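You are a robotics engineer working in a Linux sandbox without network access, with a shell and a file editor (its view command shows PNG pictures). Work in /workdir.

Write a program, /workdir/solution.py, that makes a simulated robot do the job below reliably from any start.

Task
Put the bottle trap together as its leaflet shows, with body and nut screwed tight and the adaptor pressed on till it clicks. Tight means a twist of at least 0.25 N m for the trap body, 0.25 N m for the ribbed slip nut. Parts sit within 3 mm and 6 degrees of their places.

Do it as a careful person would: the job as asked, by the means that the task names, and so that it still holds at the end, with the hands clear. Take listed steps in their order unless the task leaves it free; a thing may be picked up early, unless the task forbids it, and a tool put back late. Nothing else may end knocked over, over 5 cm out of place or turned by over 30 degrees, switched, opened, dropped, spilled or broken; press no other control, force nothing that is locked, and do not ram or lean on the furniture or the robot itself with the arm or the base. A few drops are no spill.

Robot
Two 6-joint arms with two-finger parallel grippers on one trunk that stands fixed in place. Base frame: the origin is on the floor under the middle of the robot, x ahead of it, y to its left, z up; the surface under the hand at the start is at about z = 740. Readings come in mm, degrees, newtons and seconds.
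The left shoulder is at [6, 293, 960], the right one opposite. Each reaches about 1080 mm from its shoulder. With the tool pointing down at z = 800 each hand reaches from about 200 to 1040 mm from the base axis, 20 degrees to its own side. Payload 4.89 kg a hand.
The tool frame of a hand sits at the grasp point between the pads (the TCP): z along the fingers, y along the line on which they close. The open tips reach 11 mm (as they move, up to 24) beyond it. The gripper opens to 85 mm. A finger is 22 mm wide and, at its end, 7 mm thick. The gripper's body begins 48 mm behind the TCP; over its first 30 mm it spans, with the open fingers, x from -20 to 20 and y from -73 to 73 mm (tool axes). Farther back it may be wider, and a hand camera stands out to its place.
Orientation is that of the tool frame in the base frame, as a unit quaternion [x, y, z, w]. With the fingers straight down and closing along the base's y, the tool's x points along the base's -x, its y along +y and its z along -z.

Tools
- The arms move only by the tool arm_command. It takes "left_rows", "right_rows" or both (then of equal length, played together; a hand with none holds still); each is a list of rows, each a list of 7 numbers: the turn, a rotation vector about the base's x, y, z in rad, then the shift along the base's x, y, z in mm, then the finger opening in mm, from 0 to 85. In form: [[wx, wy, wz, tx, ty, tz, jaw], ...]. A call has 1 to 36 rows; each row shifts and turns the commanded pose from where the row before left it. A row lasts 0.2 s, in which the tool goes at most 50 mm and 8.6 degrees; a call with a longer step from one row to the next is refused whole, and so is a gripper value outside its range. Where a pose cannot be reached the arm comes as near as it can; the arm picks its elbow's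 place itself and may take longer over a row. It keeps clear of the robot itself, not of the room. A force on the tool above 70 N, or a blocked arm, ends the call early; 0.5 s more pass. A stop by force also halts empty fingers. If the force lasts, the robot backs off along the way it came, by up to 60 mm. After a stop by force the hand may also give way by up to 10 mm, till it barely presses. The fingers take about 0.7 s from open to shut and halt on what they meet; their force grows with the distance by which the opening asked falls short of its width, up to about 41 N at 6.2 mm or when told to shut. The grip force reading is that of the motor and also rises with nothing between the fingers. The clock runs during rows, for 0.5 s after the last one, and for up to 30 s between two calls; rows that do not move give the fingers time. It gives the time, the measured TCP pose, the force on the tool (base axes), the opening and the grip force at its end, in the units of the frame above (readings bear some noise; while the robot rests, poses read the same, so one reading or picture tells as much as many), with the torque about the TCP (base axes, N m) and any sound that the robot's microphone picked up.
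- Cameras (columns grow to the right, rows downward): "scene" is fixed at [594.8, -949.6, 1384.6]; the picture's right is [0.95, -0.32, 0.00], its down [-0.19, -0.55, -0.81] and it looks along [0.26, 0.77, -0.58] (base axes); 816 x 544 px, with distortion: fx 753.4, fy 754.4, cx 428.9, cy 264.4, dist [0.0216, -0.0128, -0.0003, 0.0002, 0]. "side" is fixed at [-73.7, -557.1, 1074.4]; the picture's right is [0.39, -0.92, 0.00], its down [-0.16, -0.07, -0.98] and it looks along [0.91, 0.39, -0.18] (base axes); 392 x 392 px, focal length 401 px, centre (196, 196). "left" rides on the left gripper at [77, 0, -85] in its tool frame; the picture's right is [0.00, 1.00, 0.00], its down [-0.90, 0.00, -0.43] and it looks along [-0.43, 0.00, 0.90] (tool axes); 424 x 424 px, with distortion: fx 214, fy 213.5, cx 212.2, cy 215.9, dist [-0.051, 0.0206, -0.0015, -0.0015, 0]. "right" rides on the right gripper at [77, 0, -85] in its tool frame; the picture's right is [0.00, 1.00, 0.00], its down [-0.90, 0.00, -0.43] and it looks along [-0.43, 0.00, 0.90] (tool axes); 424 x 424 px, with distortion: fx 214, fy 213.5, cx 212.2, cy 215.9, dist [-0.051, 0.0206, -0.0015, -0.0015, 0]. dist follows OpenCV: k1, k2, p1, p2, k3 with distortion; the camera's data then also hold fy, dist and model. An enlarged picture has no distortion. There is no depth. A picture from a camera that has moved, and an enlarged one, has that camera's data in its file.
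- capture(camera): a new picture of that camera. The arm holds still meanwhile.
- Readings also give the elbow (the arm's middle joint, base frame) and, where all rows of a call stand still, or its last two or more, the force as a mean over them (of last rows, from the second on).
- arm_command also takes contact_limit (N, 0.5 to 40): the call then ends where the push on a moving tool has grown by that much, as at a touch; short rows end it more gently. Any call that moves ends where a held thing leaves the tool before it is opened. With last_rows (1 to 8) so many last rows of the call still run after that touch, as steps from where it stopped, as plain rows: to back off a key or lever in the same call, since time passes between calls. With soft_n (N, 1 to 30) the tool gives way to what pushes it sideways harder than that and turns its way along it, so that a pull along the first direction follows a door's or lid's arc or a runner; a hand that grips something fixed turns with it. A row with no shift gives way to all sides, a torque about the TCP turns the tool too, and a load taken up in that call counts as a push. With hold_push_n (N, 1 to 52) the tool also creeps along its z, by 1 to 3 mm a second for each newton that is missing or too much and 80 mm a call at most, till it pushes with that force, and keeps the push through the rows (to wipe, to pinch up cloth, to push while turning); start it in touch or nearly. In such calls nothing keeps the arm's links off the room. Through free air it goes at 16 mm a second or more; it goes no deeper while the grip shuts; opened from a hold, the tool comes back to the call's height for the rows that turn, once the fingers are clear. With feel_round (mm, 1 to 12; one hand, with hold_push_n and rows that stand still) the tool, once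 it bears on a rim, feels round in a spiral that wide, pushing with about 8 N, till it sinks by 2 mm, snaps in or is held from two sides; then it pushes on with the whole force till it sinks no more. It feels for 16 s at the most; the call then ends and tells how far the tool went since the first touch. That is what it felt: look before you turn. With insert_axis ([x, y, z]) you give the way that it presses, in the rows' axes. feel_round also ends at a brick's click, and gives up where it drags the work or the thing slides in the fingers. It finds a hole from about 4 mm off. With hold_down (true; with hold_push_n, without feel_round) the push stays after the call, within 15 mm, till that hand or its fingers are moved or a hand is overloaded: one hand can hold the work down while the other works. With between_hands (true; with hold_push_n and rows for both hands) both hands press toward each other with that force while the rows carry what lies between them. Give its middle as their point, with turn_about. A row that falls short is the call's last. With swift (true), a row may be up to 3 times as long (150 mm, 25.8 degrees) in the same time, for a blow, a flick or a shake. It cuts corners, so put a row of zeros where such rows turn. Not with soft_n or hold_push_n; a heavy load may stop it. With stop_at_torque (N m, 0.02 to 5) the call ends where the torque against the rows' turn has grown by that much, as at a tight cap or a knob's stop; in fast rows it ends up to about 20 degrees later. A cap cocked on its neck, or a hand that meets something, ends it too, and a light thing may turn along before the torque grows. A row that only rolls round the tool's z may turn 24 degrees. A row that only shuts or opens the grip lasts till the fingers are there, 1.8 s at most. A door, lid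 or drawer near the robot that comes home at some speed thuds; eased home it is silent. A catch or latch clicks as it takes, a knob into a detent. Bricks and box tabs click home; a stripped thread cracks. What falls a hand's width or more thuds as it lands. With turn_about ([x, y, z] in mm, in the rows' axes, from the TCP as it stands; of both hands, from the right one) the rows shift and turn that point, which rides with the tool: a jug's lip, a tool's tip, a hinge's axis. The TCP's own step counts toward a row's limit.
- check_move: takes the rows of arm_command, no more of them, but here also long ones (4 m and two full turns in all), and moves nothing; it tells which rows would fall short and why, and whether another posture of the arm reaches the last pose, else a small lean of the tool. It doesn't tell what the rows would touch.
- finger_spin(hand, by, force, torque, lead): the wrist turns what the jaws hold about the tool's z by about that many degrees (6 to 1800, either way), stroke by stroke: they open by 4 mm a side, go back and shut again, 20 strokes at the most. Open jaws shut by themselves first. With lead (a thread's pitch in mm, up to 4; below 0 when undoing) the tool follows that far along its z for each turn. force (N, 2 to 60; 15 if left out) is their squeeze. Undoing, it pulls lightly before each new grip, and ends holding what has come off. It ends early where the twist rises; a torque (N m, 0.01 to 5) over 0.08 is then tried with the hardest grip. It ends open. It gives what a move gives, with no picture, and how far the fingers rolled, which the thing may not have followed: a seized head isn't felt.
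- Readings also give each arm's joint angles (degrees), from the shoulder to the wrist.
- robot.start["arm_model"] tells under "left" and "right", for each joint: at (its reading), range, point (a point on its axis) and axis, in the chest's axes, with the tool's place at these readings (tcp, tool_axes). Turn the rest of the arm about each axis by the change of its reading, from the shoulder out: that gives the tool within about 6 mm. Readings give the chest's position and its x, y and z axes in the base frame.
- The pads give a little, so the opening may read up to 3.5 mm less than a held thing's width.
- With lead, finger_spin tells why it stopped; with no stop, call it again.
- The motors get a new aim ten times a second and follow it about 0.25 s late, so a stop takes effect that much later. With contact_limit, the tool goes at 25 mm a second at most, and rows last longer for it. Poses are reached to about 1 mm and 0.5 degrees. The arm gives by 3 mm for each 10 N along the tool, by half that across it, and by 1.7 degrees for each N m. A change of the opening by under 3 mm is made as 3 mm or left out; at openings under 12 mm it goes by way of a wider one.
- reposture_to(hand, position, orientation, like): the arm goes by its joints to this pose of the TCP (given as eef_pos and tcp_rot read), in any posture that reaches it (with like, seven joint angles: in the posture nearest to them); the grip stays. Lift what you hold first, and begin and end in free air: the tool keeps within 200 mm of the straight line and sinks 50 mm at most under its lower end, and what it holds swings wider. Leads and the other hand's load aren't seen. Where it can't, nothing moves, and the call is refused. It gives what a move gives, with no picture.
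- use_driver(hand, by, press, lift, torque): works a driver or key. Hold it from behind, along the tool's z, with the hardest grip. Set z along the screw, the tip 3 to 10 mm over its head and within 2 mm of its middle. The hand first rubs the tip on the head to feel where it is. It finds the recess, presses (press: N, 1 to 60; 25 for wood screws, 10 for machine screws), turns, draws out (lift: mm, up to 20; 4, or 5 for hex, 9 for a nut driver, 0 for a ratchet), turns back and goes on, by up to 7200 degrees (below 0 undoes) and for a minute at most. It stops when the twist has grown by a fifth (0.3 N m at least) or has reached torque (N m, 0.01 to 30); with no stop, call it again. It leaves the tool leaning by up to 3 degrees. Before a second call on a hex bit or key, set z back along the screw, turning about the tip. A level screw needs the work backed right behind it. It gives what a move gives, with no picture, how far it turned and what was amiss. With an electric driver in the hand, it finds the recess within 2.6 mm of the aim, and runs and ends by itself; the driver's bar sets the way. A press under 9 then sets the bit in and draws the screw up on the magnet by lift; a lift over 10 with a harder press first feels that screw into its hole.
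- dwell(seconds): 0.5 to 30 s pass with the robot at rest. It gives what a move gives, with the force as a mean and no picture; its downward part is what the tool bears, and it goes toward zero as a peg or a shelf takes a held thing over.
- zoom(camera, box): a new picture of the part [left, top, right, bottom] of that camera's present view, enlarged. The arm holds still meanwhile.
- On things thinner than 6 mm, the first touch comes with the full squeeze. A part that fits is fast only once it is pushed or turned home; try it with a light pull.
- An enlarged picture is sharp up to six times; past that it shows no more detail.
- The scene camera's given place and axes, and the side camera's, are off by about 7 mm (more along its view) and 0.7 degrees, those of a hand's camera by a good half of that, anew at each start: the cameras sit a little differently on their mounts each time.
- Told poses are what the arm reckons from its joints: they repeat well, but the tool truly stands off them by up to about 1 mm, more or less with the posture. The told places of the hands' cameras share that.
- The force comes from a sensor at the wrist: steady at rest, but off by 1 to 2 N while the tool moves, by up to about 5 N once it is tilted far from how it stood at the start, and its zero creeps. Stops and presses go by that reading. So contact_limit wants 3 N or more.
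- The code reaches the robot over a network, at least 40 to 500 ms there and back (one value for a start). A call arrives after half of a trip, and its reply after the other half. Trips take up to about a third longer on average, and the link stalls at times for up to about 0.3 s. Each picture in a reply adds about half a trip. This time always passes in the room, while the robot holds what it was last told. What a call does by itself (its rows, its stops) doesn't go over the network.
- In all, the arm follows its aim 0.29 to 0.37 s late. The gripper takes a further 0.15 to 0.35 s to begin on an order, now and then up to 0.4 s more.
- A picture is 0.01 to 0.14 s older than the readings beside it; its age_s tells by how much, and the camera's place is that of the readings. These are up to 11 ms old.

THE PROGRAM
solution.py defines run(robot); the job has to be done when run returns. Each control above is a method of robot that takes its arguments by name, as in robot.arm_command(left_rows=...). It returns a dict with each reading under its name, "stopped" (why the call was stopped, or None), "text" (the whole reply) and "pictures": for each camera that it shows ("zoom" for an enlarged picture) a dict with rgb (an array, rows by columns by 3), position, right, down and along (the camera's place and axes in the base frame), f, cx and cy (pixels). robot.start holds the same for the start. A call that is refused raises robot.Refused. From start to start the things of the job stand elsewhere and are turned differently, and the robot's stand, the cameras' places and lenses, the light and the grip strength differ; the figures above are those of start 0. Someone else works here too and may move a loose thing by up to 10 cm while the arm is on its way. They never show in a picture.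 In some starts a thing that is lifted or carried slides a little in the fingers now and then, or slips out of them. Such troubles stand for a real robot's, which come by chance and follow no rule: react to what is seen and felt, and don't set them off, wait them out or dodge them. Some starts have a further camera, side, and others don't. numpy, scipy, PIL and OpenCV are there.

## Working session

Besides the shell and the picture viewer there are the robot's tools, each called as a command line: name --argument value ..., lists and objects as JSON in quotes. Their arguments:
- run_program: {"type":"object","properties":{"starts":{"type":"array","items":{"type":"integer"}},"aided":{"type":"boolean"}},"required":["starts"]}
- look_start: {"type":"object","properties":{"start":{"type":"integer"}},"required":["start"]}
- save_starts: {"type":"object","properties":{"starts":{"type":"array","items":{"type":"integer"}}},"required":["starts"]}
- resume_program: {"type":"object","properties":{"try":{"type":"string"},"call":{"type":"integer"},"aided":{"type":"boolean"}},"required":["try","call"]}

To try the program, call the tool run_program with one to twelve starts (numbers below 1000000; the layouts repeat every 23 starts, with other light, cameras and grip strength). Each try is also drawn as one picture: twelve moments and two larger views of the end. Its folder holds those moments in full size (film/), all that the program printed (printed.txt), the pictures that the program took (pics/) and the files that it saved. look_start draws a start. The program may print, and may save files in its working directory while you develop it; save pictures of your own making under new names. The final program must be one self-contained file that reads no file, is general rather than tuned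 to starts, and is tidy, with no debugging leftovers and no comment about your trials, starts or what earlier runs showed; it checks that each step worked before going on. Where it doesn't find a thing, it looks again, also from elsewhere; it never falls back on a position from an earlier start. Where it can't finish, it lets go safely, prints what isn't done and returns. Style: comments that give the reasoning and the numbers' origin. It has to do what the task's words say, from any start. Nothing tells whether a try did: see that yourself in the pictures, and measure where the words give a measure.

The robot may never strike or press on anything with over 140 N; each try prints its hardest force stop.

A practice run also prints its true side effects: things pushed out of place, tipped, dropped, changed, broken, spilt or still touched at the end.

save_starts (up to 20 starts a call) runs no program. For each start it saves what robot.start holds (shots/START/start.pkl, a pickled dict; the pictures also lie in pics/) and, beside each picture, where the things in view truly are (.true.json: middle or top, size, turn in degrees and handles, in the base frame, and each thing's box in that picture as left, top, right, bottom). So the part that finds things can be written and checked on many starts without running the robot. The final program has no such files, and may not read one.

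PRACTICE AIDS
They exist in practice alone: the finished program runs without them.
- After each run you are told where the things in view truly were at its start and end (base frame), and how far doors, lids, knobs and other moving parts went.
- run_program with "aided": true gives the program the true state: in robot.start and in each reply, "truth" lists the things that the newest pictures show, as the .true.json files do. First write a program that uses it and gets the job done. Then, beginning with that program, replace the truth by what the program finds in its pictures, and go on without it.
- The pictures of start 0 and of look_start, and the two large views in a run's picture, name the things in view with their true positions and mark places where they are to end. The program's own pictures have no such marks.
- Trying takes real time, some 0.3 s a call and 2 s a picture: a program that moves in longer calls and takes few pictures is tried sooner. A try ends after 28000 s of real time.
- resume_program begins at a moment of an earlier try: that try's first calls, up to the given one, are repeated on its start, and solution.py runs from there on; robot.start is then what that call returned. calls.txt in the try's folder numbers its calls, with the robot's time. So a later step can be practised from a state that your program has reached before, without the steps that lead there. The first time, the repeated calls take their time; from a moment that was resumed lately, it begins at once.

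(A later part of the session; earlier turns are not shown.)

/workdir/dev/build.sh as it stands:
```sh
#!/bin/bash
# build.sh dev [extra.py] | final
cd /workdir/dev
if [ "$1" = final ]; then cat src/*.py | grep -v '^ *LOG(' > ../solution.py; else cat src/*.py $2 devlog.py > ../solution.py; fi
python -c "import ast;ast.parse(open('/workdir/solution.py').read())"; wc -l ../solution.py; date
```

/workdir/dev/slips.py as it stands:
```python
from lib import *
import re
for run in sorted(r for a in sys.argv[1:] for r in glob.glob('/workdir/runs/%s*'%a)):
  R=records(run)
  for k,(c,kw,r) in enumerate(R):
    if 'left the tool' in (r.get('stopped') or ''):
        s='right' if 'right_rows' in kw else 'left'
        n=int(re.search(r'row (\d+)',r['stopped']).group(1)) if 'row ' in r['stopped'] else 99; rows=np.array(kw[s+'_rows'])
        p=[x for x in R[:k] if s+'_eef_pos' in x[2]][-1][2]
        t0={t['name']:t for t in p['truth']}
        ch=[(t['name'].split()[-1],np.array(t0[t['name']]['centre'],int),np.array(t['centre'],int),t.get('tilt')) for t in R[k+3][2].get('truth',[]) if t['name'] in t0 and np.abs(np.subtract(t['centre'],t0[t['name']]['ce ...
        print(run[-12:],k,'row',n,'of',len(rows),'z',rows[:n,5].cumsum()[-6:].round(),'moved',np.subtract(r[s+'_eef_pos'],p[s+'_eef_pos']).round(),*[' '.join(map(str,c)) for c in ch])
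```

```bash
cd /workdir/dev; cat src/70_assembly.py; cat devlog.py
```

```text
# ---------------------------------------------------------------------------
# The job
# ---------------------------------------------------------------------------

MATES = {SIEVE: BOWL, SEAL: BOWL, BODY: BOWL, TUBE: BODY, WASHER: TUBE, NUT: TUBE, ADAPTOR: TUBE}
# How far above its seat a part comes to rest when it is merely set on: on the start of
# its thread, or on the bead that it has to click over.
PROUD = {BODY: 6.0, NUT: 6.0, ADAPTOR: 5.0}
PITCH = 2.5
TIGHT = 0.4  # the 0.25 asked for, 0.05 that a thread takes to run, and a margin for the sensor
ATTEMPTS = 7
DOCK_ROOM = 66.0  # what the outlet sweeps, with a margin


class Dock:
    """A place for the bowl by the table's near edge, with the way in which the helper holds it there.

    Its own friction on the mat would not take the twist. The hand lies nearly level, to be under the
    outlet's sweep, with its tips 7 mm past the axis between the table and the flange; what sticks
    out below it is beyond the table's edge.
    """

    # The wrist flipped or not, the hand's yaw and pitch, and the bowl's x on the mat. Where the
    # robot stands close to the table, only a flipped wrist fits between them, coming from aside.
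    STANCES = [(False, 0, 10, -155), (True, 25, 18, -146), (True, 40, 18, -163), (True, 50, 18, -179)]

    def __init__(self, mat, place, flipped, yaw, pitch):
        self.place, self.flipped = place, flipped
        R = mat.R @ about("z", yaw) @ about("y", 90 + pitch) @ about("z", 180 * flipped)
        self.pose = Frame(place + 14 * (UP - R[:, 2]), R)
        self.before = self.pose + (5 * UP - 70 * self.pose.z)
        self.above = self.before + 150 * UP
        self.hand = (Hand(GRIPS[BOWL].width), self.pose)
        self.footprint = [(place, DOCK_ROOM), (self.pose.at(-45), 80.0), (self.pose.at(-100), 80.0)]

    def room_from(self, points):
        return min(length((points - middle)[:, :2]).min() - radius for middle, radius in self.footprint)


class Assembler(Handler):
    """Builds the trap up from the bowl, in the leaflet's order."""

    def __init__(self, robot):
        super().__init__(robot)
        self.built = [BOWL]
        self.way_back = []  # the helper's, while it is at the table

    # Holding the bowl

    def helper_reaches(self, dock):
        """Whether the helper gets to a dock clear of the room, the robot's beam and the other arm."""
        arm, helper = self.arm, self.helper.turned_over() if dock.flipped else self.helper
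        way = [helper.pose, dock.above, dock.before, dock.pose + 8 * UP]
        if helper.flipped != dock.flipped or Bench(self.bench.mat).spare(helper, way, 70.0) < 0:
            return False
        limbs = np.vstack([helper.limbs(pose) for pose in way[1:]])
        corners = self.bench.mat.out(grid([-1, 1], [-1, 1], [1]) * [*MAT_HALF, 100])
        others = np.vstack([points for p in corners if (points := arm.limbs(arm.posed(p, 0))) is not None])
        return (length(limbs[:, None] - others).min() > 2 * LIMB_RADIUS + 10
                and length((limbs[6:, ::2] - BEAM_EDGE).clip(0)).min() > LIMB_RADIUS - 8)

    def docks(self):
        """The docks that both hands reach, in the first stance that has several."""
        mat, bowl = self.bench.mat, self.where(BOWL).p
        docks = []
        for *stance, x in Dock.STANCES:
            places = mat.out(grid([x], span(135, 9.0), [0]))
            places = [bowl, *places] if length(places - bowl).min() < 7 else places
            docks += [dock for place in places if self.workable(place)
                      if self.helper_reaches(dock := Dock(mat, place, *stance))]
            if len(docks) >= 8:
                break
        if not docks:
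            raise Setback("there is no place that both hands reach")
        return docks

    def choose_dock(self):
        """The dock that needs the least clearing, and the things that are in its way."""
        options = []
        for dock in self.docks():
            room = {solid: dock.room_from(frame.out(solid.skin)) for solid, frame in self.bench.others(BOWL)}
            crowd, far = [solid for solid in room if room[solid] < 0], length(dock.place - self.things[BOWL].p)
            options.append((100 * len(crowd) - min(15, *room.values()) + 40 * (far > 1) + far / 30, (dock, crowd)))
        dock, crowd = cheapest(options)
        return dock, crowd or self.boxed_in(dock)

    def boxed_in(self, dock):
        """The parts that the hand could not get at, past the trap and the helper, when their turn comes."""
        parts = []
        for count, part in enumerate(PARTS[1:], 1):
            later = {solid: self.where(solid) for solid in PARTS[count:]}
            bench = Bench(self.bench.mat, {joined(PARTS[:count]).core: Frame(dock.place), **later}, [dock.hand])
            if not bench.best_pose(self.arm, part, CARRYING[part]):
                parts.append(part)
        return parts

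    def moor(self):
        """Stand the bowl by the table's edge and have the helper hold it there."""
        for _ in range(8):
            self.find_lost()
            dock, crowd = self.choose_dock()
            LOG("dock", dock.place, heading(dock.pose.z @ self.bench.mat.R), [solid.name for solid in crowd])
            self.reserved = [(middle, radius + 10) for middle, radius in dock.footprint]
            if crowd:
                self.rehome(crowd[0])
            elif length(dock.place - self.things[BOWL].p) > 1:
                self.rehome(BOWL, [dock.place])
            else:
                return self.hold_bowl(dock)
        raise Setback("the bowl does not get to the table's edge")

    def hold_bowl(self, dock):
        arm, helper = self.arm, self.helper
        # The working hand watches from beyond the bowl, its camera turned away from the wall.
        mat = self.bench.mat
        lookouts = [arm.posed(dock.place + 70 * mat.x + 190 * UP, roll) for roll in span(150, 30)]
        self.travel(cheapest([(pose.x @ mat.y, pose) for pose in lookouts]))
        if dock.flipped and not helper.flipped:
            helper.flip_wrist()
        helper.opening, self.way_back = 70.0, [dock.before, dock.above, helper.pose]
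        try:
            helper.move(dock.above, dock.before)
            self.glance(BOWL)
            if any(dock.room_from(frame.out(solid.skin)) < -4 for solid, frame in self.bench.others(BOWL)):
                raise Setback("something is in the helper's way")
            pose = dock.pose + (self.things[BOWL].p - dock.place) * [1, 1, 0]
            if helper.feel(pose + UP, limit=8.0):
                raise Setback("the helper met something on its way to the bowl")
            helper.settle(pose)
            LOG("helper", pose.into(helper.pose.p), helper.readings["joint angles"], S=helper)
            helper.fingers(0.0)
            LOG("helper", S=helper, T=(self.robot, "bowl"))
            self.glance(BOWL)
            if abs(helper.gap - GRIPS[BOWL].width) > 3 or length((self.things[BOWL].p - pose.at(14))[:2]) > 4:
                raise Setback("the helper did not get hold of the bowl")
        except Setback:
            self.dismiss_helper()
            raise
        self.bench.hands = [(Hand(helper.gap), helper.pose)]

    def dismiss_helper(self):
        way, self.way_back, self.bench.hands = self.way_back, [], []
        if way:
            self.helper.fingers(70.0)
            self.helper.move(way[0], step=12.0)
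            self.helper.move(*way[1:])

    def fetch(self, part):
        """Get the part into the fingers, held straight."""
        for _ in range(5):
            self.find_lost()
            if part is BODY and length(self.where(TUBE).p - self.where(self.trap).p) < DOCK_ROOM + TUBE.radius - 2:
                self.rehome(TUBE)  # It is tall enough for the outlet to sweep it over.
                continue
            self.where(part)
            pose = self.bench.best_pose(self.arm, part, GRIPS[part], [0])
            if pose:
                return self.pick(part, GRIPS[part], pose)
            self.rehome(part)
        raise Setback(f"the {part.name} cannot be gripped straight")

    # Looking at the trap

    def look_at_trap(self):
        """An enlarged picture of the trap, from which its place and its lean are brought up to date."""
        frame = self.things[self.trap]
        picture = self.arm.picture(surround(self.trap, frame, 10))
        seen = Sighting(picture, self.trap, frame, np.array([3, 3, 0.2, 0.5, 0.5, 3]), self.bench.others(self.trap), within=5.0)
        LOG("   trap", seen and (seen.merit, seen.support, seen.shown, seen.frame.p - self.things[self.trap].p, seen.frame.tilt), V=(picture, seen))
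        if seen.support < 0.2:
            raise Setback("the trap does not show in the helper's hand")
        self.things[self.trap] = self.trap.resting(seen.frame.R) + [*seen.frame.p[:2], TABLE]
        return picture

    def find_outlet(self):
        """See from right above which way the outlet points, for the hand to keep clear of it."""
        arm, frame = self.arm, self.things[self.trap]
        poses = [arm.posed([*frame.p[:2], self.headroom + 45], roll) for roll in span(150, 30)]
        poses = [pose + -77 * pose.x for pose in poses]
        self.travel(cheapest([(abs(arm.roll(pose) - arm.roll(arm.pose)) + 400 * (self.bench.clearance(arm, pose, arm.gap) < 5),
                               pose) for pose in poses]))
        seen = self.bench.track(arm.picture(surround(self.trap.core, frame, 36)), self.trap, 4.0)
        LOG("   outlet", seen and (seen.support, heading(seen.frame.x)), T=(self.robot, "body"))
        if not seen or seen.support < 0.2:
            raise Setback("the trap does not show in the helper's hand")
        self.things[self.trap] = seen.frame

    def on_trap(self, picture, part, play=0.7):
        """The sighting of one part on the trap. Only the tube sits loosely enough to lean."""
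        trap, lean = self.things[self.trap], 2.0 if part in (TUBE, ADAPTOR) else 0.5
        others = [(other, trap + SEATS[other] * trap.z) for other in self.built if other is not part] + self.bench.hands
        return Sighting(picture, part, trap + SEATS[part] * trap.z, np.array([0.7, 0.7, play, lean, lean, 1]), others)

    def sight(self, part):
        """Carry the part to beside the trap, with the camera right over it, and find the rim there."""
        arm, mate, trap, options = self.arm, MATES[part], self.things[self.trap], []
        for spin in range(0, 360, 15):
            over = self.holding_at([*trap.p[:2], self.headroom + 1], spin)
            beside = over + unit(over.x * [1, 1, 0]) * -80
            down = self.holding_at(trap.at(SEATS[mate] + mate.height if self.grip.inside else SEATS[part]), spin)
            spare = min(self.spare([beside + UP, beside, over, down + 45 * UP], arm.gap, self.trap),
                        self.bench.spare(arm, [over, down + 3 * UP], self.grip.loose, self.trap))
            if spare >= 0 and abs(arm.roll(over)) < ROLL_LIMIT - 10:
                # The load had better hang over the table than beyond its edge.
                outward = 25 * (over.x @ self.bench.mat.x)
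                options.append((abs(arm.roll(over) - arm.roll(arm.pose)) / 20 - min(spare, 15) + outward, beside))
        if not options:
            raise Setback(f"the {part.name} cannot be put on as it is held")
        self.carry(cheapest(options))
        rim = self.on_trap(self.look_at_trap(), mate)
        LOG("   rim", mate.name, rim.support, rim.frame.at(mate.height) - self.things[self.trap].p, rim.frame.tilt)
        return rim.frame.at(mate.height)

    # Putting on

    def line_up(self, point, height=0.0):
        """Bring the load's axis, at that height, to a point; gives the pose that would do so exactly."""
        arm = self.arm
        if not self.measure_held() or angle(self.in_hand.z, -UP) > 10:
            raise Setback(f"the {self.held.name} sits askew in the fingers")
        arm.move(self.holding_at(point, height=height), step=20.0)
        return arm.pose + (point - (arm.pose @ self.in_hand).at(height))

    def lower(self, rest):
        """Let the load down by touch; tells whether its foot came to that height.

        The hand gives way after each touch, which centres a part that only rubs.
        """
        arm = self.arm
        arm.tare()
        for _ in range(4):
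            proud = (arm.pose @ self.in_hand).p[2] - rest
            touched = arm.feel(arm.pose + -min(proud + 3, 24) * self.things[self.trap].z, step=2.5, limit=6.0)
            LOG("put", self.held.name, "proud", (arm.pose @ self.in_hand).p[2] - rest, (arm.pose @ self.in_hand).p - self.things[self.trap].p, S=arm)
            if (arm.pose @ self.in_hand).p[2] - rest < (2.5 if touched else 0.5):
                arm.ease()
                return True
        return False

    def put_on(self, part):
        arm, grip = self.arm, self.grip
        rim = self.sight(part)
        self.line_up(np.array([*rim[:2], self.headroom]))
        mouth = 20.0 if part is NUT else 0.0  # The nut is wide inside; only the hole in its top fits the tube.
        for _ in range(3):
            arm.settle(self.line_up(rim + 4 * UP, mouth))
            above = arm.pose + 8 * UP
            if self.lower(rim[2] - grip.low if grip.inside else TABLE + SEATS[part] + PROUD.get(part, 0.0)):
                if part not in PROUD:
                    self.let_go()
                self.held = None
                return self.count_in(self.built + [part])
            arm.move(above, step=10.0)
        raise Setback(f"the {part.name} catches on its way down")

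    def count_in(self, parts):
        """Take these parts for the trap, and the rest for loose."""
        frame = self.things.pop(self.trap)
        self.built, self.expected = parts, [joined(parts), *PARTS[len(parts):]]
        self.things[self.trap] = frame

    def miss(self, part):
        self.count_in(self.built[:-1])
        raise Setback(f"the {part.name} is not on the trap")

    # Making fast

    def over_trap(self, height, opening, roll=None):
        """Bring the fingertips down the trap's axis to a height; tells by how much they fall short."""
        arm, trap = self.arm, self.things[self.trap]
        roll = arm.roll(arm.pose) if roll is None else roll
        goal = arm.posed(trap.at(height + tip_depth(opening)), np.clip(roll, -150, 150))
        self.travel(goal + trap.z * (self.trap.height + 14 - height), opening)
        arm.tare()
        arm.feel(goal, limit=6.0)
        arm.ease()
        return arm.pose.p[2] - goal.p[2]

    def gauge(self, part):
        """How far a part stands above its seat, from the height at which the fingertips meet its top."""
        self.withdraw()
        proud = self.over_trap(SEATS[part] + part.height - 6, GRIPS[part].width - 12) - 6
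        LOG("   gauge", part.name, proud, S=self.arm, T=(self.robot, part.name))
        self.withdraw()
        if proud < -3.5:
            self.miss(part)
        return proud

    def take_hold(self, part):
        """Grip a part that is on the trap, unless it is still held and has not slid."""
        arm, grip = self.arm, GRIPS[part]
        slid = arm.pose.at(tip_depth(grip.width))[2] - TABLE - SEATS[part] - PROUD[part] - grip.low
        if arm.opening != grip.tight or arm.gap < grip.width - 5 or abs(slid) > 2.5:
            arm.fingers(grip.loose)
            self.over_trap(SEATS[part] + self.gauge(part) + grip.low, grip.loose)
            arm.fingers(grip.tight)
        if abs(arm.gap - grip.width) > 3.5:
            arm.fingers(grip.loose)
            self.miss(part)

    def screw(self, part):
        """Screw a part down; tells whether it took the full twist."""
        arm = self.arm
        self.take_hold(part)
        reply = arm.note(self.robot.finger_spin(hand=arm.side, by=1000, force=25, torque=TIGHT, lead=PITCH))
        LOG("spin", reply["stopped"], reply.get("fingers rolled"), reply.get("heard"), arm.pose.p[2], T=(self.robot, part.name, "bowl"))
        arm.opening = GRIPS[part].loose
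        return "torque asked for" in (reply["stopped"] or "")

    def click(self, part):
        """Press the adaptor down; tells whether it was heard to click or bore more than a click takes."""
        arm = self.arm
        self.take_hold(part)
        for _ in range(6):
            arm.shift(-7 * UP, step=2.0)
            LOG("  push", S=arm)
            home = "heard" in arm.reply or arm.push > 28
            if home:
                break
        arm.ease()
        arm.fingers(GRIPS[part].loose)
        return home

    def spread(self, ring):
        """Free a ring that hangs askew on a rim, by spreading it with a twist."""
        arm, grip, mate = self.arm, GRIPS[ring], MATES[ring]
        self.over_trap(SEATS[mate] + mate.height + 0.5, grip.loose, -45)
        arm.fingers(grip.tight)
        arm.move(arm.posed(arm.pose.p, 45))
        arm.fingers(grip.loose)
        LOG("   coax spread", S=arm, T=(self.robot, ring.name))

    def tamp(self, ring):
        """Press a ring down to its seat at four places."""
        for roll in (45, -45):
            self.withdraw()
            self.over_trap(SEATS[ring] + ring.height + 1, 2 * ring.radius - 4, roll)
            LOG("   coax tamp", S=self.arm, T=(self.robot, ring.name))
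            self.arm.fingers(2 * ring.radius + 8)

    def shows_seated(self, part):
        """Whether the part shows at its seat."""
        self.withdraw()
        self.arm.fingers(70.0)
        seen = self.on_trap(self.look_at_trap(), part, play=2.0)
        proud = seen.frame.p[2] - TABLE - SEATS[part]
        LOG("   seat", part.name, seen.support, seen.colour, seen.shown, proud, T=(self.robot, part.name))
        # The trap's own edges can pass for a ring's, and its shade for the tube's grey.
        return abs(proud) < 2.5 and (seen.support > 0.5 if part is TUBE else seen.support > 0.35 and seen.colour > 0.26)

    def fasten(self, part):
        """Make a part fast that is on the trap, and check it. White on white, the screwed ones hardly show."""
        if part in RINGS:
            for remedy in (self.spread, self.tamp, self.miss):
                if self.shows_seated(part):
                    return
                remedy(part)
        if part in PROUD:
            home = (self.click if part is ADAPTOR else self.screw)(part) and self.gauge(part) < 1.5
        else:
            home = self.shows_seated(part) or self.gauge(part) < 1.5
        if not home:
            raise Setback(f"the {part.name} is not home")
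        if part is BODY:
            self.find_outlet()

    def add(self, part):
        LOG("STATE", J=self)
        self.find_lost()
        if part in self.things:
            self.fetch(part)
            self.put_on(part)
        elif part not in self.built:  # It is nowhere on the table, so it may have fallen onto the trap.
            self.count_in(self.built + [part])
        LOG("STATE", J=self)
        self.fasten(part)

    def persist(self, step, *arguments):
        """Try a step till it works, starting afresh with an empty hand after each setback."""
        for left in range(ATTEMPTS, 0, -1):
            try:
                self.empty_hand()
                return step(*arguments)
            except (Setback, self.robot.Refused) as trouble:
                LOG("SETBACK", trouble, S=self.arm, T=(self.robot, *[part.name for part in arguments or [BOWL]]), J=self)
                if left == 1:
                    raise Setback(str(trouble)) from trouble

    def stand_back(self):
        """Get both hands clear, whatever else has gone wrong."""
        for step in (self.empty_hand, lambda: self.travel(self.home(0, TABLE + 330)), self.dismiss_helper):
            for _ in range(2):
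                with suppress(Setback, self.robot.Refused):
                    step()
                    break


def run(robot):
    job, to_do = Assembler(robot), PARTS[1:]
    try:
        job.persist(job.settle_in)
        LOG("STATE", J=job)
        job.persist(job.moor)
        while to_do:
            job.persist(job.add, to_do[0])
            del to_do[0]
    except Setback as trouble:
        print(f"Not done: {trouble}. Still to be fitted: {', '.join(part.name for part in to_do)}.")
    job.stand_back()

import pickle as _pk, time as _time, traceback as _tb
np.set_printoptions(precision=2, suppress=True, linewidth=250)
_N = [0, 0]
def _fmt(x):
    if isinstance(x, (float, np.floating)): return '%.2f' % x
    if isinstance(x, tuple): return '(' + ' '.join(map(_fmt, x)) + ')'
    return ' '.join(str(x).split())
class _P(_pk.Pickler):
    def persistent_id(s, o):
        if isinstance(o, _Count): return 'robot'
        if isinstance(o, Solid): return o.name if o in PARTS else 'trap'
        if isinstance(o, type) and globals().get(o.__name__) is o: return 'class ' + o.__name__
        if getattr(o, '__name__', '') == '<lambda>': return 'lambda'
def _restore(path, robot, n):
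    trap = joined(PARTS[:n]) if n > 1 else BOWL
    class U(_pk.Unpickler):
        def persistent_load(s, k):
            if k.startswith('class '): return globals()[k[6:]]
            return {'robot': robot, 'trap': trap, 'lambda': lambda p: np.zeros(len(p), bool), **{p.name: p for p in PARTS}}[k]
    import io, base64, zlib
    j = U(io.BytesIO(zlib.decompress(base64.b64decode(path))) if len(path) > 500 else open(path, 'rb')).load(); _J[0] = j
    return j
def LOG(*a, S=None, V=None, T=None, J=None):
    if J is not None:
        _P(open('state%d_%d.pkl' % (_N[1], len(J.built)), 'wb')).dump(J)
        if str(a[0]).startswith('STATE'): return
    t = (' ' if str(a[0]).startswith(' ') else '') + ' '.join(map(_fmt, a))
    if S is not None and hasattr(S, 'reply'):
        r = S.reply
        t += ' | #%d t%.0f z%.1f F%s Tz%.2f g%.1f/%.0f %s %s' % (_N[1], r['time_s'], S.pose.p[2], S.readings['force'], S.readings['wrist_torque'][2], S.gap, S.readings['gripper_force'], (r['stopped'] or '').split('):')[-1][:28], {k: v for k, v in r.items() if not k.startswith(('left', 'right', 'chest', 'stopped')) and k not in ('text', 'truth', 'pictures', 'time_s', 'arm_model')} or '')
    if V is not None and V[1]:
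        _N[0] += 1; p, s = V; t += ' v%d' % _N[0]
        _pk.dump(dict(rgb=(np.exp(p.log) - 20).round().clip(0, 255).astype('u1'), f=p.f, c=p.centre, cam=(p.camera.p, p.camera.R), name=s.solid.name, n=len(s.solid.pieces), frame=(s.frame.p, s.frame.R), tool=(_J[0].arm.pose.p, _J[0].arm.pose.R), gap=_J[0].arm.gap), open('v%d.pkl' % _N[0], 'wb'))
    if T is not None and 'truth' in T[0].start:
        for x in T[0].capture(camera=_J[0].arm.side).get('truth') or []:
            if x['name'].split()[-1] in T[1:]: t += ' {%s %s y%s t%s %s}' % (x['name'].split()[-1], x['centre'][:2], x.get('yaw'), x.get('tilt'), x.get('foot_top_z'))
    with open('log.txt', 'a') as f: print(t.replace('.0,', ',').replace('.0]', ']'), file=f)
_J = [None]
_init = Handler.__init__
def _i(self, robot): _J[0] = self; _init(self, robot)
Handler.__init__ = _i
class _Count:
    def __init__(s, r): s._r = r
    def __getattr__(s, k):
        v = getattr(s._r, k)
        if k in ('arm_command', 'capture', 'zoom', 'dwell', 'check_move', 'finger_spin', 'reposture_to'):
            def f(**kw):
                _N[1] += 1
                r = v(**kw)
                with open('rec.pkl', 'ab') as o: _pk.dump((k, kw, r), o)
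                return r
            return f
        return v
_run = run
def run(robot):
    with open('rec.pkl', 'wb') as o: _pk.dump(('start', {}, robot.start), o)
    try: _run(_Count(robot))
    except Exception: LOG('CRASH', _tb.format_exc()[-900:]); raise
    LOG('cpu', _time.process_time())
```

```bash
cd /workdir/dev; grep -n "SimpleNamespace" t_stand.py t_plan.py; cat t_stand.py; ./build.sh dev
```

```text
t_stand.py:41:        import types;return types.SimpleNamespace(frame=s.things[s.trap]+SEATS[part]*UP,support=1,merit=1,shown=1)
t_plan.py:41:        import types;return types.SimpleNamespace(frame=s.things[s.trap]+SEATS[part]*UP,support=1,merit=1,shown=1)
"""kinematic dry run of the planner: t_plan.py [seed] [starts...]"""
from lib import *
import lib
seed=int(sys.argv[1]) if len(sys.argv)>1 else 0
class Sim:
    def __init__(s,d):
        s.start=d;s.P={a:Frame(d[a+'_eef_pos'],Rotation.from_quat(d[a+'_tcp_rot']).as_matrix()) for a in('left','right')};s.q={a:90 for a in s.P};s.g={a:85 for a in s.P};s.t=0
    def rep(s):
        r=dict(stopped=None,text='')
        for a,p in s.P.items(): r.update({a+'_eef_pos':p.p,a+'_tcp_rot':Rotation.from_matrix(p.R).as_quat(),a+'_finger_gap':s.g[a],a+'_force':[0,0,0],a+'_wrist_torque':[0,0,0],a+'_joint angles':[0,0,0,0,0,s.q[a],0]})
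        return r
    def arm_command(s,**k):
        for a in s.P:
            for r in k.get(a+'_rows',[]):
                assert length(r[:3])<np.radians(8.6) or length(r[:2])<1e-6
                s.P[a]=Frame(s.P[a].p+r[3:6],rotation(r[:3])@s.P[a].R);s.t+=.2
                s.g[a]=r[6] if r[6]>0 and r[6]!=getattr(s,"w",0)-9 else (52 if a==s.j.helper.side else s.w)
        s.t+=.8;return s.rep()
    def reposture_to(s,hand,position,orientation,like):
        s.P[hand]=Frame(position,Rotation.from_quat(orientation).as_matrix());s.q[hand]=-90;return s.rep()
class Dry(Assembler):
    def glance(s,t): pass
    def measure_held(s): return True
    def pick(s,solid,grip,pose):
        s.robot.w=grip.width
        if angle(pose.z,-UP)>1 or s.moving: o.append('%s%d'%(solid.name,round(angle(pose.z,-UP))))
        super().pick(solid,grip,pose)
    moving=False
    def rehome(s,*a):
        s.moving=True
        try: super().rehome(*a)
        finally: s.moving=False
    def high_way(s,*g):
        if s.held: o.append('^')
        return super().high_way(*g)
    def inspect(s,p): pass
    def look_at_trap(s): pass
    def find_outlet(s): pass
    def gauge(s,p): s.withdraw();s.over_trap(SEATS[p]+p.height,GRIPS[p].width-12);s.withdraw();return 0
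    def on_trap(s,p,part,**k):
        import types;return types.SimpleNamespace(frame=s.things[s.trap]+SEATS[part]*UP,support=1,merit=1,shown=1)
    def screw(s,p): s.arm.fingers(60);return True
    click=screw
Arm.picture=lambda *a:None
rng=np.random.default_rng(seed)
yaw=int(sys.argv[2])
for x in {0:(490,540,640,740,840),-45:(590,640,690,790,890,940),-90:(300,400,500)}[yaw]:
  for y in {0:(245,295,445,495),-45:(250,300,400,500,550),-90:(550,650,750)}[yaw]:
    st=rng.integers(23);d,th=load(st);T=truths(th);r=Sim(d);j=r.j=Dry(r);t=time.time();o=[]
    R=about('z',yaw);new=Frame(R@[x,y,TABLE],R);T={k:new@j.bench.mat.inverse()@f for k,f in T.items()};j.bench.mat=new
    j.arm,j.helper=sorted((j.arm,j.helper),key=lambda a:length(a.base-new.p));j.things.update(T)
    far=max(min(length((f.p-a.base)[:2]) for a in(j.arm,j.helper)) for f in T.values())
    if far>1060: print(x,y,'too far');continue
    try:
        j.helper.move(j.helper.posed([330,.36*j.helper.base[1],1100],0));j.travel(j.home(0,950));j.moor();o.append('dock%+d/%d'%(j.bench.mat.into(j.things[BOWL].p)[1],heading(j.helper.pose.z@j.bench.mat.R)))
        for part in PARTS[1:]: j.add(part)
        j.travel(j.home(0,TABLE+330))
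    except Setback as e: o.append('!!!!!! '+str(e))
    print(x,y,'far%d'%far,j.arm.side[0],*o,flush=True)
1800 ../solution.py
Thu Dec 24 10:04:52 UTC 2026
```

run_program --starts '[87,88,89,90,91,92]' --aided true

```text
start 87: the program ran to its end; ended at 660 s after 240 calls; force stops 0; side effects: none; picture: runs/035_start87/film.png
truly, at the start (base frame, mm): trap bowl middle [766.0, -191.0, 768.0], turned -39.0 degrees; scrap sieve middle [932.0, -316.0, 775.0], turned 63.0 degrees; bowl seal middle [870.0, -116.0, 743.0], turned 74.0 degrees; inlet tube middle [982.0, -199.0, 785.0], turned -33.0 degrees; tube washer middle [907.0, -411.0, 743.0], turned 96.0 degrees; trap body middle [842.0, -291.0, 780.0], turned 37.0 degrees; ribbed slip nut middle [848.0, -497.0, 752.0], turned -118.0 degrees; waste adaptor middle [700.0, -261.0, 758.0], turned -97.0 degrees; hand towel middle [445.0, -633.0, 760.0], its own corners [[540.0, -670.0, 741.0], [509.0, -578.0, 741.0], [290.0, -633.0, 741.0], [461.0, -614.0, 768.0]], 24% lying open; wooden linen tray middle [643.0, -530.0, 751.0], turned -135.0 degrees
truly, at the end (base frame, mm): trap bowl middle [736.0, -159.0, 768.0], turned -39.0 degrees; scrap sieve middle [736.0, -158.0, 779.0], turned -12.0 degrees; bowl seal middle [736.0, -158.0, 777.0], turned 76.0 degrees; inlet tube middle [736.0, -158.0, 884.0], turned -77.0 degrees; tube washer middle [736.0, -158.0, 864.0], turned 103.0 degrees; trap body middle [747.0, -150.0, 821.0], turned 38.0 degrees; ribbed slip nut middle [736.0, -159.0, 860.0], turned -107.0 degrees; waste adaptor middle [736.0, -158.0, 931.0], turned 159.0 degrees; wooden linen tray middle [643.0, -530.0, 751.0], turned -135.0 degrees

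start 88: the program ran to its end; ended at 621 s after 274 calls; force stops 0; side effects: none; picture: runs/035_start88/film.png
truly, at the start (base frame, mm): trap bowl middle [808.0, -245.0, 768.0], turned -20.0 degrees; scrap sieve middle [1046.0, -437.0, 775.0], turned 5.0 degrees; bowl seal middle [942.0, -300.0, 743.0], turned 130.0 degrees; inlet tube middle [857.0, -554.0, 785.0], turned 148.0 degrees; tube washer middle [813.0, -438.0, 743.0], turned -57.0 degrees; trap body middle [881.0, -165.0, 780.0], turned 173.0 degrees; ribbed slip nut middle [835.0, -359.0, 752.0], turned -146.0 degrees; waste adaptor middle [688.0, -360.0, 758.0], turned 136.0 degrees; wooden linen tray middle [679.0, -637.0, 751.0], turned -135.0 degrees; hand towel middle [480.0, -739.0, 760.0], its own corners [[575.0, -777.0, 741.0], [544.0, -685.0, 741.0], [325.0, -739.0, 741.0], [496.0, -721.0, 768.0]], 24% lying open
truly, at the end (base frame, mm): trap bowl middle [782.0, -251.0, 768.0], turned -24.0 degrees; scrap sieve middle [782.0, -251.0, 779.0], turned -77.0 degrees; bowl seal middle [783.0, -251.0, 777.0], turned 124.0 degrees; inlet tube middle [782.0, -251.0, 884.0], turned 116.0 degrees; tube washer middle [782.0, -251.0, 864.0], turned -30.0 degrees; trap body middle [787.0, -237.0, 821.0], turned 72.0 degrees; ribbed slip nut middle [782.0, -251.0, 860.0], turned 168.0 degrees; waste adaptor middle [782.0, -251.0, 931.0], turned 105.0 degrees; wooden linen tray middle [679.0, -637.0, 751.0], turned -135.0 degrees

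start 89: the program ran to its end; ended at 701 s after 294 calls; force stops 0; side effects: none; picture: runs/035_start89/film.png
truly, at the start (base frame, mm): trap bowl middle [800.0, -333.0, 768.0], turned -40.0 degrees; scrap sieve middle [801.0, -189.0, 775.0], turned -20.0 degrees; bowl seal middle [646.0, -212.0, 743.0], turned -156.0 degrees; inlet tube middle [871.0, -435.0, 785.0], turned 114.0 degrees; tube washer middle [937.0, -241.0, 743.0], turned -133.0 degrees; trap body middle [958.0, -375.0, 780.0], turned 127.0 degrees; ribbed slip nut middle [750.0, -392.0, 752.0], turned -29.0 degrees; waste adaptor middle [680.0, -312.0, 758.0], turned 67.0 degrees; wooden linen tray middle [608.0, -566.0, 751.0], turned -135.0 degrees; hand towel middle [410.0, -668.0, 760.0], its own corners [[505.0, -706.0, 741.0], [473.0, -614.0, 741.0], [255.0, -668.0, 741.0], [425.0, -650.0, 768.0]], 24% lying open
truly, at the end (base frame, mm): trap bowl middle [689.0, -205.0, 768.0], turned -23.0 degrees; scrap sieve middle [689.0, -205.0, 779.0], turned -105.0 degrees; bowl seal middle [689.0, -205.0, 777.0], turned -170.0 degrees; inlet tube middle [689.0, -204.0, 884.0], turned 102.0 degrees; tube washer middle [689.0, -204.0, 864.0], turned -139.0 degrees; trap body middle [678.0, -195.0, 821.0], turned 139.0 degrees; ribbed slip nut middle [689.0, -205.0, 860.0], turned -49.0 degrees; waste adaptor middle [689.0, -204.0, 931.0], turned -22.0 degrees; wooden linen tray middle [608.0, -566.0, 751.0], turned -135.0 degrees

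start 90: the program ran to its end; ended at 549 s after 227 calls; force stops 0; side effects: none; picture: runs/035_start90/film.png
truly, at the start (base frame, mm): trap bowl middle [664.0, -326.0, 768.0], turned 86.0 degrees; scrap sieve middle [804.0, -217.0, 775.0], turned 24.0 degrees; bowl seal middle [810.0, -77.0, 743.0], turned -138.0 degrees; inlet tube middle [818.0, -321.0, 785.0], turned -66.0 degrees; tube washer middle [753.0, -389.0, 743.0], turned 4.0 degrees; trap body middle [950.0, -213.0, 780.0], turned -44.0 degrees; ribbed slip nut middle [921.0, -357.0, 752.0], turned -49.0 degrees; waste adaptor middle [761.0, -130.0, 758.0], turned 45.0 degrees; wooden linen tray middle [608.0, -566.0, 751.0], turned -135.0 degrees; hand towel middle [410.0, -668.0, 760.0], its own corners [[505.0, -706.0, 741.0], [473.0, -614.0, 741.0], [255.0, -668.0, 741.0], [425.0, -650.0, 768.0]], 24% lying open
truly, at the end (base frame, mm): trap bowl middle [620.0, -275.0, 768.0], turned 85.0 degrees; scrap sieve middle [620.0, -275.0, 779.0], turned -82.0 degrees; bowl seal middle [620.0, -275.0, 777.0], turned 130.0 degrees; inlet tube middle [620.0, -275.0, 884.0], turned -115.0 degrees; tube washer middle [621.0, -274.0, 864.0], turned 9.0 degrees; trap body middle [608.0, -283.0, 821.0], turned -148.0 degrees; ribbed slip nut middle [620.0, -275.0, 860.0], turned -76.0 degrees; waste adaptor middle [620.0, -275.0, 931.0], turned 0.0 degrees; wooden linen tray middle [608.0, -566.0, 751.0], turned -135.0 degrees

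start 91: the program ran to its end; ended at 789 s after 292 calls; force stops 0; side effects: none; picture: runs/035_start91/film.png
truly, at the start (base frame, mm): trap bowl middle [851.0, -175.0, 768.0], turned 120.0 degrees; scrap sieve middle [712.0, -326.0, 775.0], turned 15.0 degrees; bowl seal middle [817.0, -353.0, 743.0], turned 134.0 degrees; inlet tube middle [1007.0, -296.0, 785.0], turned -170.0 degrees; tube washer middle [916.0, -325.0, 743.0], turned 58.0 degrees; trap body middle [623.0, -146.0, 780.0], turned -113.0 degrees; ribbed slip nut middle [931.0, -238.0, 752.0], turned 138.0 degrees; waste adaptor middle [904.0, -95.0, 758.0], turned -43.0 degrees; wooden linen tray middle [608.0, -495.0, 751.0], turned -135.0 degrees; hand towel middle [410.0, -597.0, 760.0], its own corners [[505.0, -635.0, 741.0], [473.0, -543.0, 741.0], [255.0, -598.0, 741.0], [425.0, -579.0, 768.0]], 24% lying open
truly, at the end (base frame, mm): trap bowl middle [740.0, -87.0, 768.0], turned 113.0 degrees; scrap sieve middle [741.0, -87.0, 779.0], turned -65.0 degrees; bowl seal middle [740.0, -87.0, 777.0], turned 144.0 degrees; inlet tube middle [740.0, -86.0, 884.0], turned 163.0 degrees; tube washer middle [740.0, -87.0, 864.0], turned 71.0 degrees; trap body middle [731.0, -98.0, 821.0], turned -131.0 degrees; ribbed slip nut middle [740.0, -87.0, 860.0], turned -167.0 degrees; waste adaptor middle [740.0, -86.0, 931.0], turned -133.0 degrees; wooden linen tray middle [608.0, -495.0, 751.0], turned -135.0 degrees

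start 92: the program ran to its end; ended at 753 s after 281 calls; force stops 0; side effects: none; picture: runs/035_start92/film.png
truly, at the start (base frame, mm): trap bowl middle [826.0, -228.0, 768.0], turned -31.0 degrees; scrap sieve middle [733.0, -166.0, 775.0], turned -12.0 degrees; bowl seal middle [947.0, -335.0, 743.0], turned -54.0 degrees; inlet tube middle [882.0, -109.0, 785.0], turned 115.0 degrees; tube washer middle [783.0, -345.0, 743.0], turned -15.0 degrees; trap body middle [845.0, -410.0, 780.0], turned -151.0 degrees; ribbed slip nut middle [687.0, -328.0, 752.0], turned -142.0 degrees; waste adaptor middle [664.0, -232.0, 758.0], turned 77.0 degrees; wooden linen tray middle [573.0, -530.0, 751.0], turned -135.0 degrees; hand towel middle [374.0, -633.0, 760.0], its own corners [[469.0, -671.0, 741.0], [438.0, -579.0, 741.0], [219.0, -633.0, 741.0], [390.0, -614.0, 768.0]], 24% lying open
truly, at the end (base frame, mm): trap bowl middle [566.0, -264.0, 768.0], turned -30.0 degrees; scrap sieve middle [566.0, -264.0, 779.0], turned -132.0 degrees; bowl seal middle [565.0, -264.0, 777.0], turned -84.0 degrees; inlet tube middle [565.0, -264.0, 884.0], turned 36.0 degrees; tube washer middle [566.0, -264.0, 864.0], turned -23.0 degrees; trap body middle [554.0, -272.0, 821.0], turned -147.0 degrees; ribbed slip nut middle [566.0, -264.0, 860.0], turned -159.0 degrees; waste adaptor middle [565.0, -264.0, 931.0], turned -27.0 degrees; wooden linen tray middle [573.0, -530.0, 751.0], turned -135.0 degrees
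```

```bash
cd /workdir/dev; grep -h "SETBACK\|CRASH\|coax" ../runs/035_*/log.txt | cut -c1-260; python slips.py 035; for d in ../runs/035_*; do echo $d; cat $d/printed.txt; done; sed -i 's/support=1,merit=1,shown=1/support=1,merit=1,shown=1,colour=1/' t_stand.py t_plan.py; (timeout 500 python t_stand.py 0 0 > /tmp/s0.txt 2>&1 & timeout 500 python t_stand.py 0 -45 > /tmp/s45.txt 2>&1; wait); cat /tmp/s0.txt /tmp/s45.txt
```

```text
SETBACK stopped in row 6 (right hand): the held thing left the tool; the commanded pose is now the measured one | #115 t206 z849.5 F[0.8, -1.1, 0.9] Tz-0.01 g30.0/0  the held thing left the too  {body [898, -161] y168.0 t0 [740, 820]}
SETBACK the sieve is not in the fingers | #68 t155 z820.5 F[-0.1, 0.4, -0.4] Tz0.00 g32.9/0   {sieve [804, -284] y-26.0 t0 [740, 810]}
 coax spread | #213 t485 z954.2 F[1, 0.8, -0.9] Tz0.01 g0.0/23   {washer [690, -205] y-130.0 t14 [916, 934]}
 coax tamp | #221 t495 z948.7 F[0.8, 0.9, -0.9] Tz0.00 g35.7/0  the force on the tool chang  {washer [690, -205] y-134.0 t0 [861, 868]}
 coax tamp | #227 t509 z891.9 F[1, 0.6, -0.6] Tz0.01 g35.7/0   {washer [690, -205] y-134.0 t0 [861, 868]}
SETBACK stopped in row 5 (right hand): the held thing left the tool; the commanded pose is now the measured one | #27 t78 z823.6 F[0, 0.5, 0.2] Tz-0.01 g42.9/1  the held thing left the too  {bowl [850, -173] y117.0 t0 [740, 796]}
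SETBACK the bowl is the other way round | #40 t104 z850.0 F[-0.1, -0.8, 1.5] Tz-0.02 g68.4/0   {bowl [850, -173] y117.0 t0 [740, 796]}
SETBACK the bowl is not in the fingers | #48 t124 z803.8 F[0.1, 0.2, 1.4] Tz0.01 g68.4/0   {bowl [796, -110] y117.0 t0 [740, 796]}
SETBACK stopped in row 14 (right hand): the held thing left the tool; the commanded pose is now the measured one | #223 t569 z843.6 F[-0.7, -0.6, 0] Tz0.00 g40.0/0  the held thing left the too  {nut [841, -163] y180.0 t0 [740, 763]}
SETBACK stopped in row 7 (right hand): the held thing left the tool; the commanded pose is now the measured one | #167 t446 z860.7 F[0.7, -0.3, -0.1] Tz0.01 g22.6/0  the held thing left the too  {tube [806, -189] y96.0 t0 [740, 830]}
/035_start88 115 row 6 of 6 z [ 4.  8. 13. 17. 21. 21.] moved [ 0.  0. 21.] body [ 882 -165  780] [ 898 -161  780] 0
/035_start91 27 row 5 of 5 z [ 5. 10. 14. 19. 19.] moved [ 0.  0. 19.]
/035_start91 223 row 14 of 28 z [-0. 12. 24. 36. 48. 60.] moved [-88.  63.  54.] nut [ 931 -237  766] [ 841 -163  752] 0
/035_start92 167 row 7 of 27 z [0. 0. 0. 0. 0. 0.] moved [-56. -40.  -0.] tube [ 825 -174  813] [ 806 -189  785] 0
../runs/035_start87
../runs/035_start88
../runs/035_start89
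../runs/035_start90
../runs/035_start91
../runs/035_start92
490 245 far621 l !!!!!! there is no place that both hands reach
490 295 far585 l !!!!!! the arm has no clear way
490 445 far580 l !!!!!! there is no place that both hands reach
490 495 far562 l !!!!!! there is no place that both hands reach
540 245 far628 l !!!!!! there is no place that both hands reach
540 295 far650 l bowl8 dock-134/40 seal8 tube32
540 445 far592 l bowl0 !!!!!! there is no place to set the bowl down
540 495 far667 l bowl0 !!!!!! there is no place to set the bowl down
640 245 far786 l bowl0 dock-135/25 sieve24 washer24
640 295 far801 l bowl0 dock-27/39 seal16 tube24
640 445 far751 l bowl0 dock-134/49 washer24 nut24
640 495 far762 l seal0 bowl0 dock-135/50 washer8
740 245 far869 l bowl8 dock-107/0 seal40 adaptor8
740 295 far882 l !!!!!! the arm has no clear way
740 445 far860 l body0 bowl0 dock-81/50 tube8 adaptor24
740 495 far864 l adaptor0 bowl8 dock-107/49 seal16
840 245 far939 l !!!!!! the arm has no clear way
840 295 far976 l bowl16 dock-45/0 body16 tube16 adaptor16
840 445 far956 l bowl16 dock-71/40 body8 tube16 adaptor8
840 495 far902 l bowl0 dock-117/40 seal16 body24
590 250 far716 r bowl0 dock+27/0
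590 300 far840 r adaptor0 bowl0 dock-62/0 washer8 nut8
590 400 far790 r bowl0 dock-108/0 seal0
590 500 far968 r bowl0 dock+89/0 sieve24 seal8
590 550 far941 r adaptor0 bowl16 dock+54/0 sieve8 body8
640 250 far756 r adaptor0 bowl0 dock-36/0 tube16
640 300 far723 r bowl0 dock+18/0
640 400 far892 r bowl0 dock-135/0 tube16
640 500 far960 r bowl0 dock-134/0 sieve8 washer16
640 550 far1014 r bowl0 dock+0/0 sieve8 seal8 tube32
690 250 far850 r adaptor0 bowl0 dock-62/0 washer8 nut8
690 300 far807 r seal0 bowl0 dock+0/0
690 400 far878 r bowl0 dock-108/0 seal0
690 500 far984 r body0 bowl24 dock-44/0 sieve16
690 550 far1038 r body0 bowl8 dock+36/0 tube32 washer8 nut16 adaptor32
790 250 far800 r bowl0 dock+45/0
790 300 far950 r adaptor0 bowl0 dock-63/0 washer16 nut8
790 400 far944 r bowl0 dock-44/0 tube8
790 500 far1028 r bowl8 dock-45/0 body16 tube32 nut8 adaptor8
790 550 too far
890 250 far924 r nut0 bowl0 dock+0/0 sieve16 seal0
890 300 far927 r bowl0 dock+0/0 tube8
890 400 far1038 r adaptor0 bowl0 dock-116/0 sieve8 seal0 body32
890 500 too far
890 550 too far
940 250 far961 r bowl0 dock+26/0 sieve16
940 300 far966 r bowl8 dock-45/0 tube16
940 400 too far
940 500 too far
940 550 too far
```

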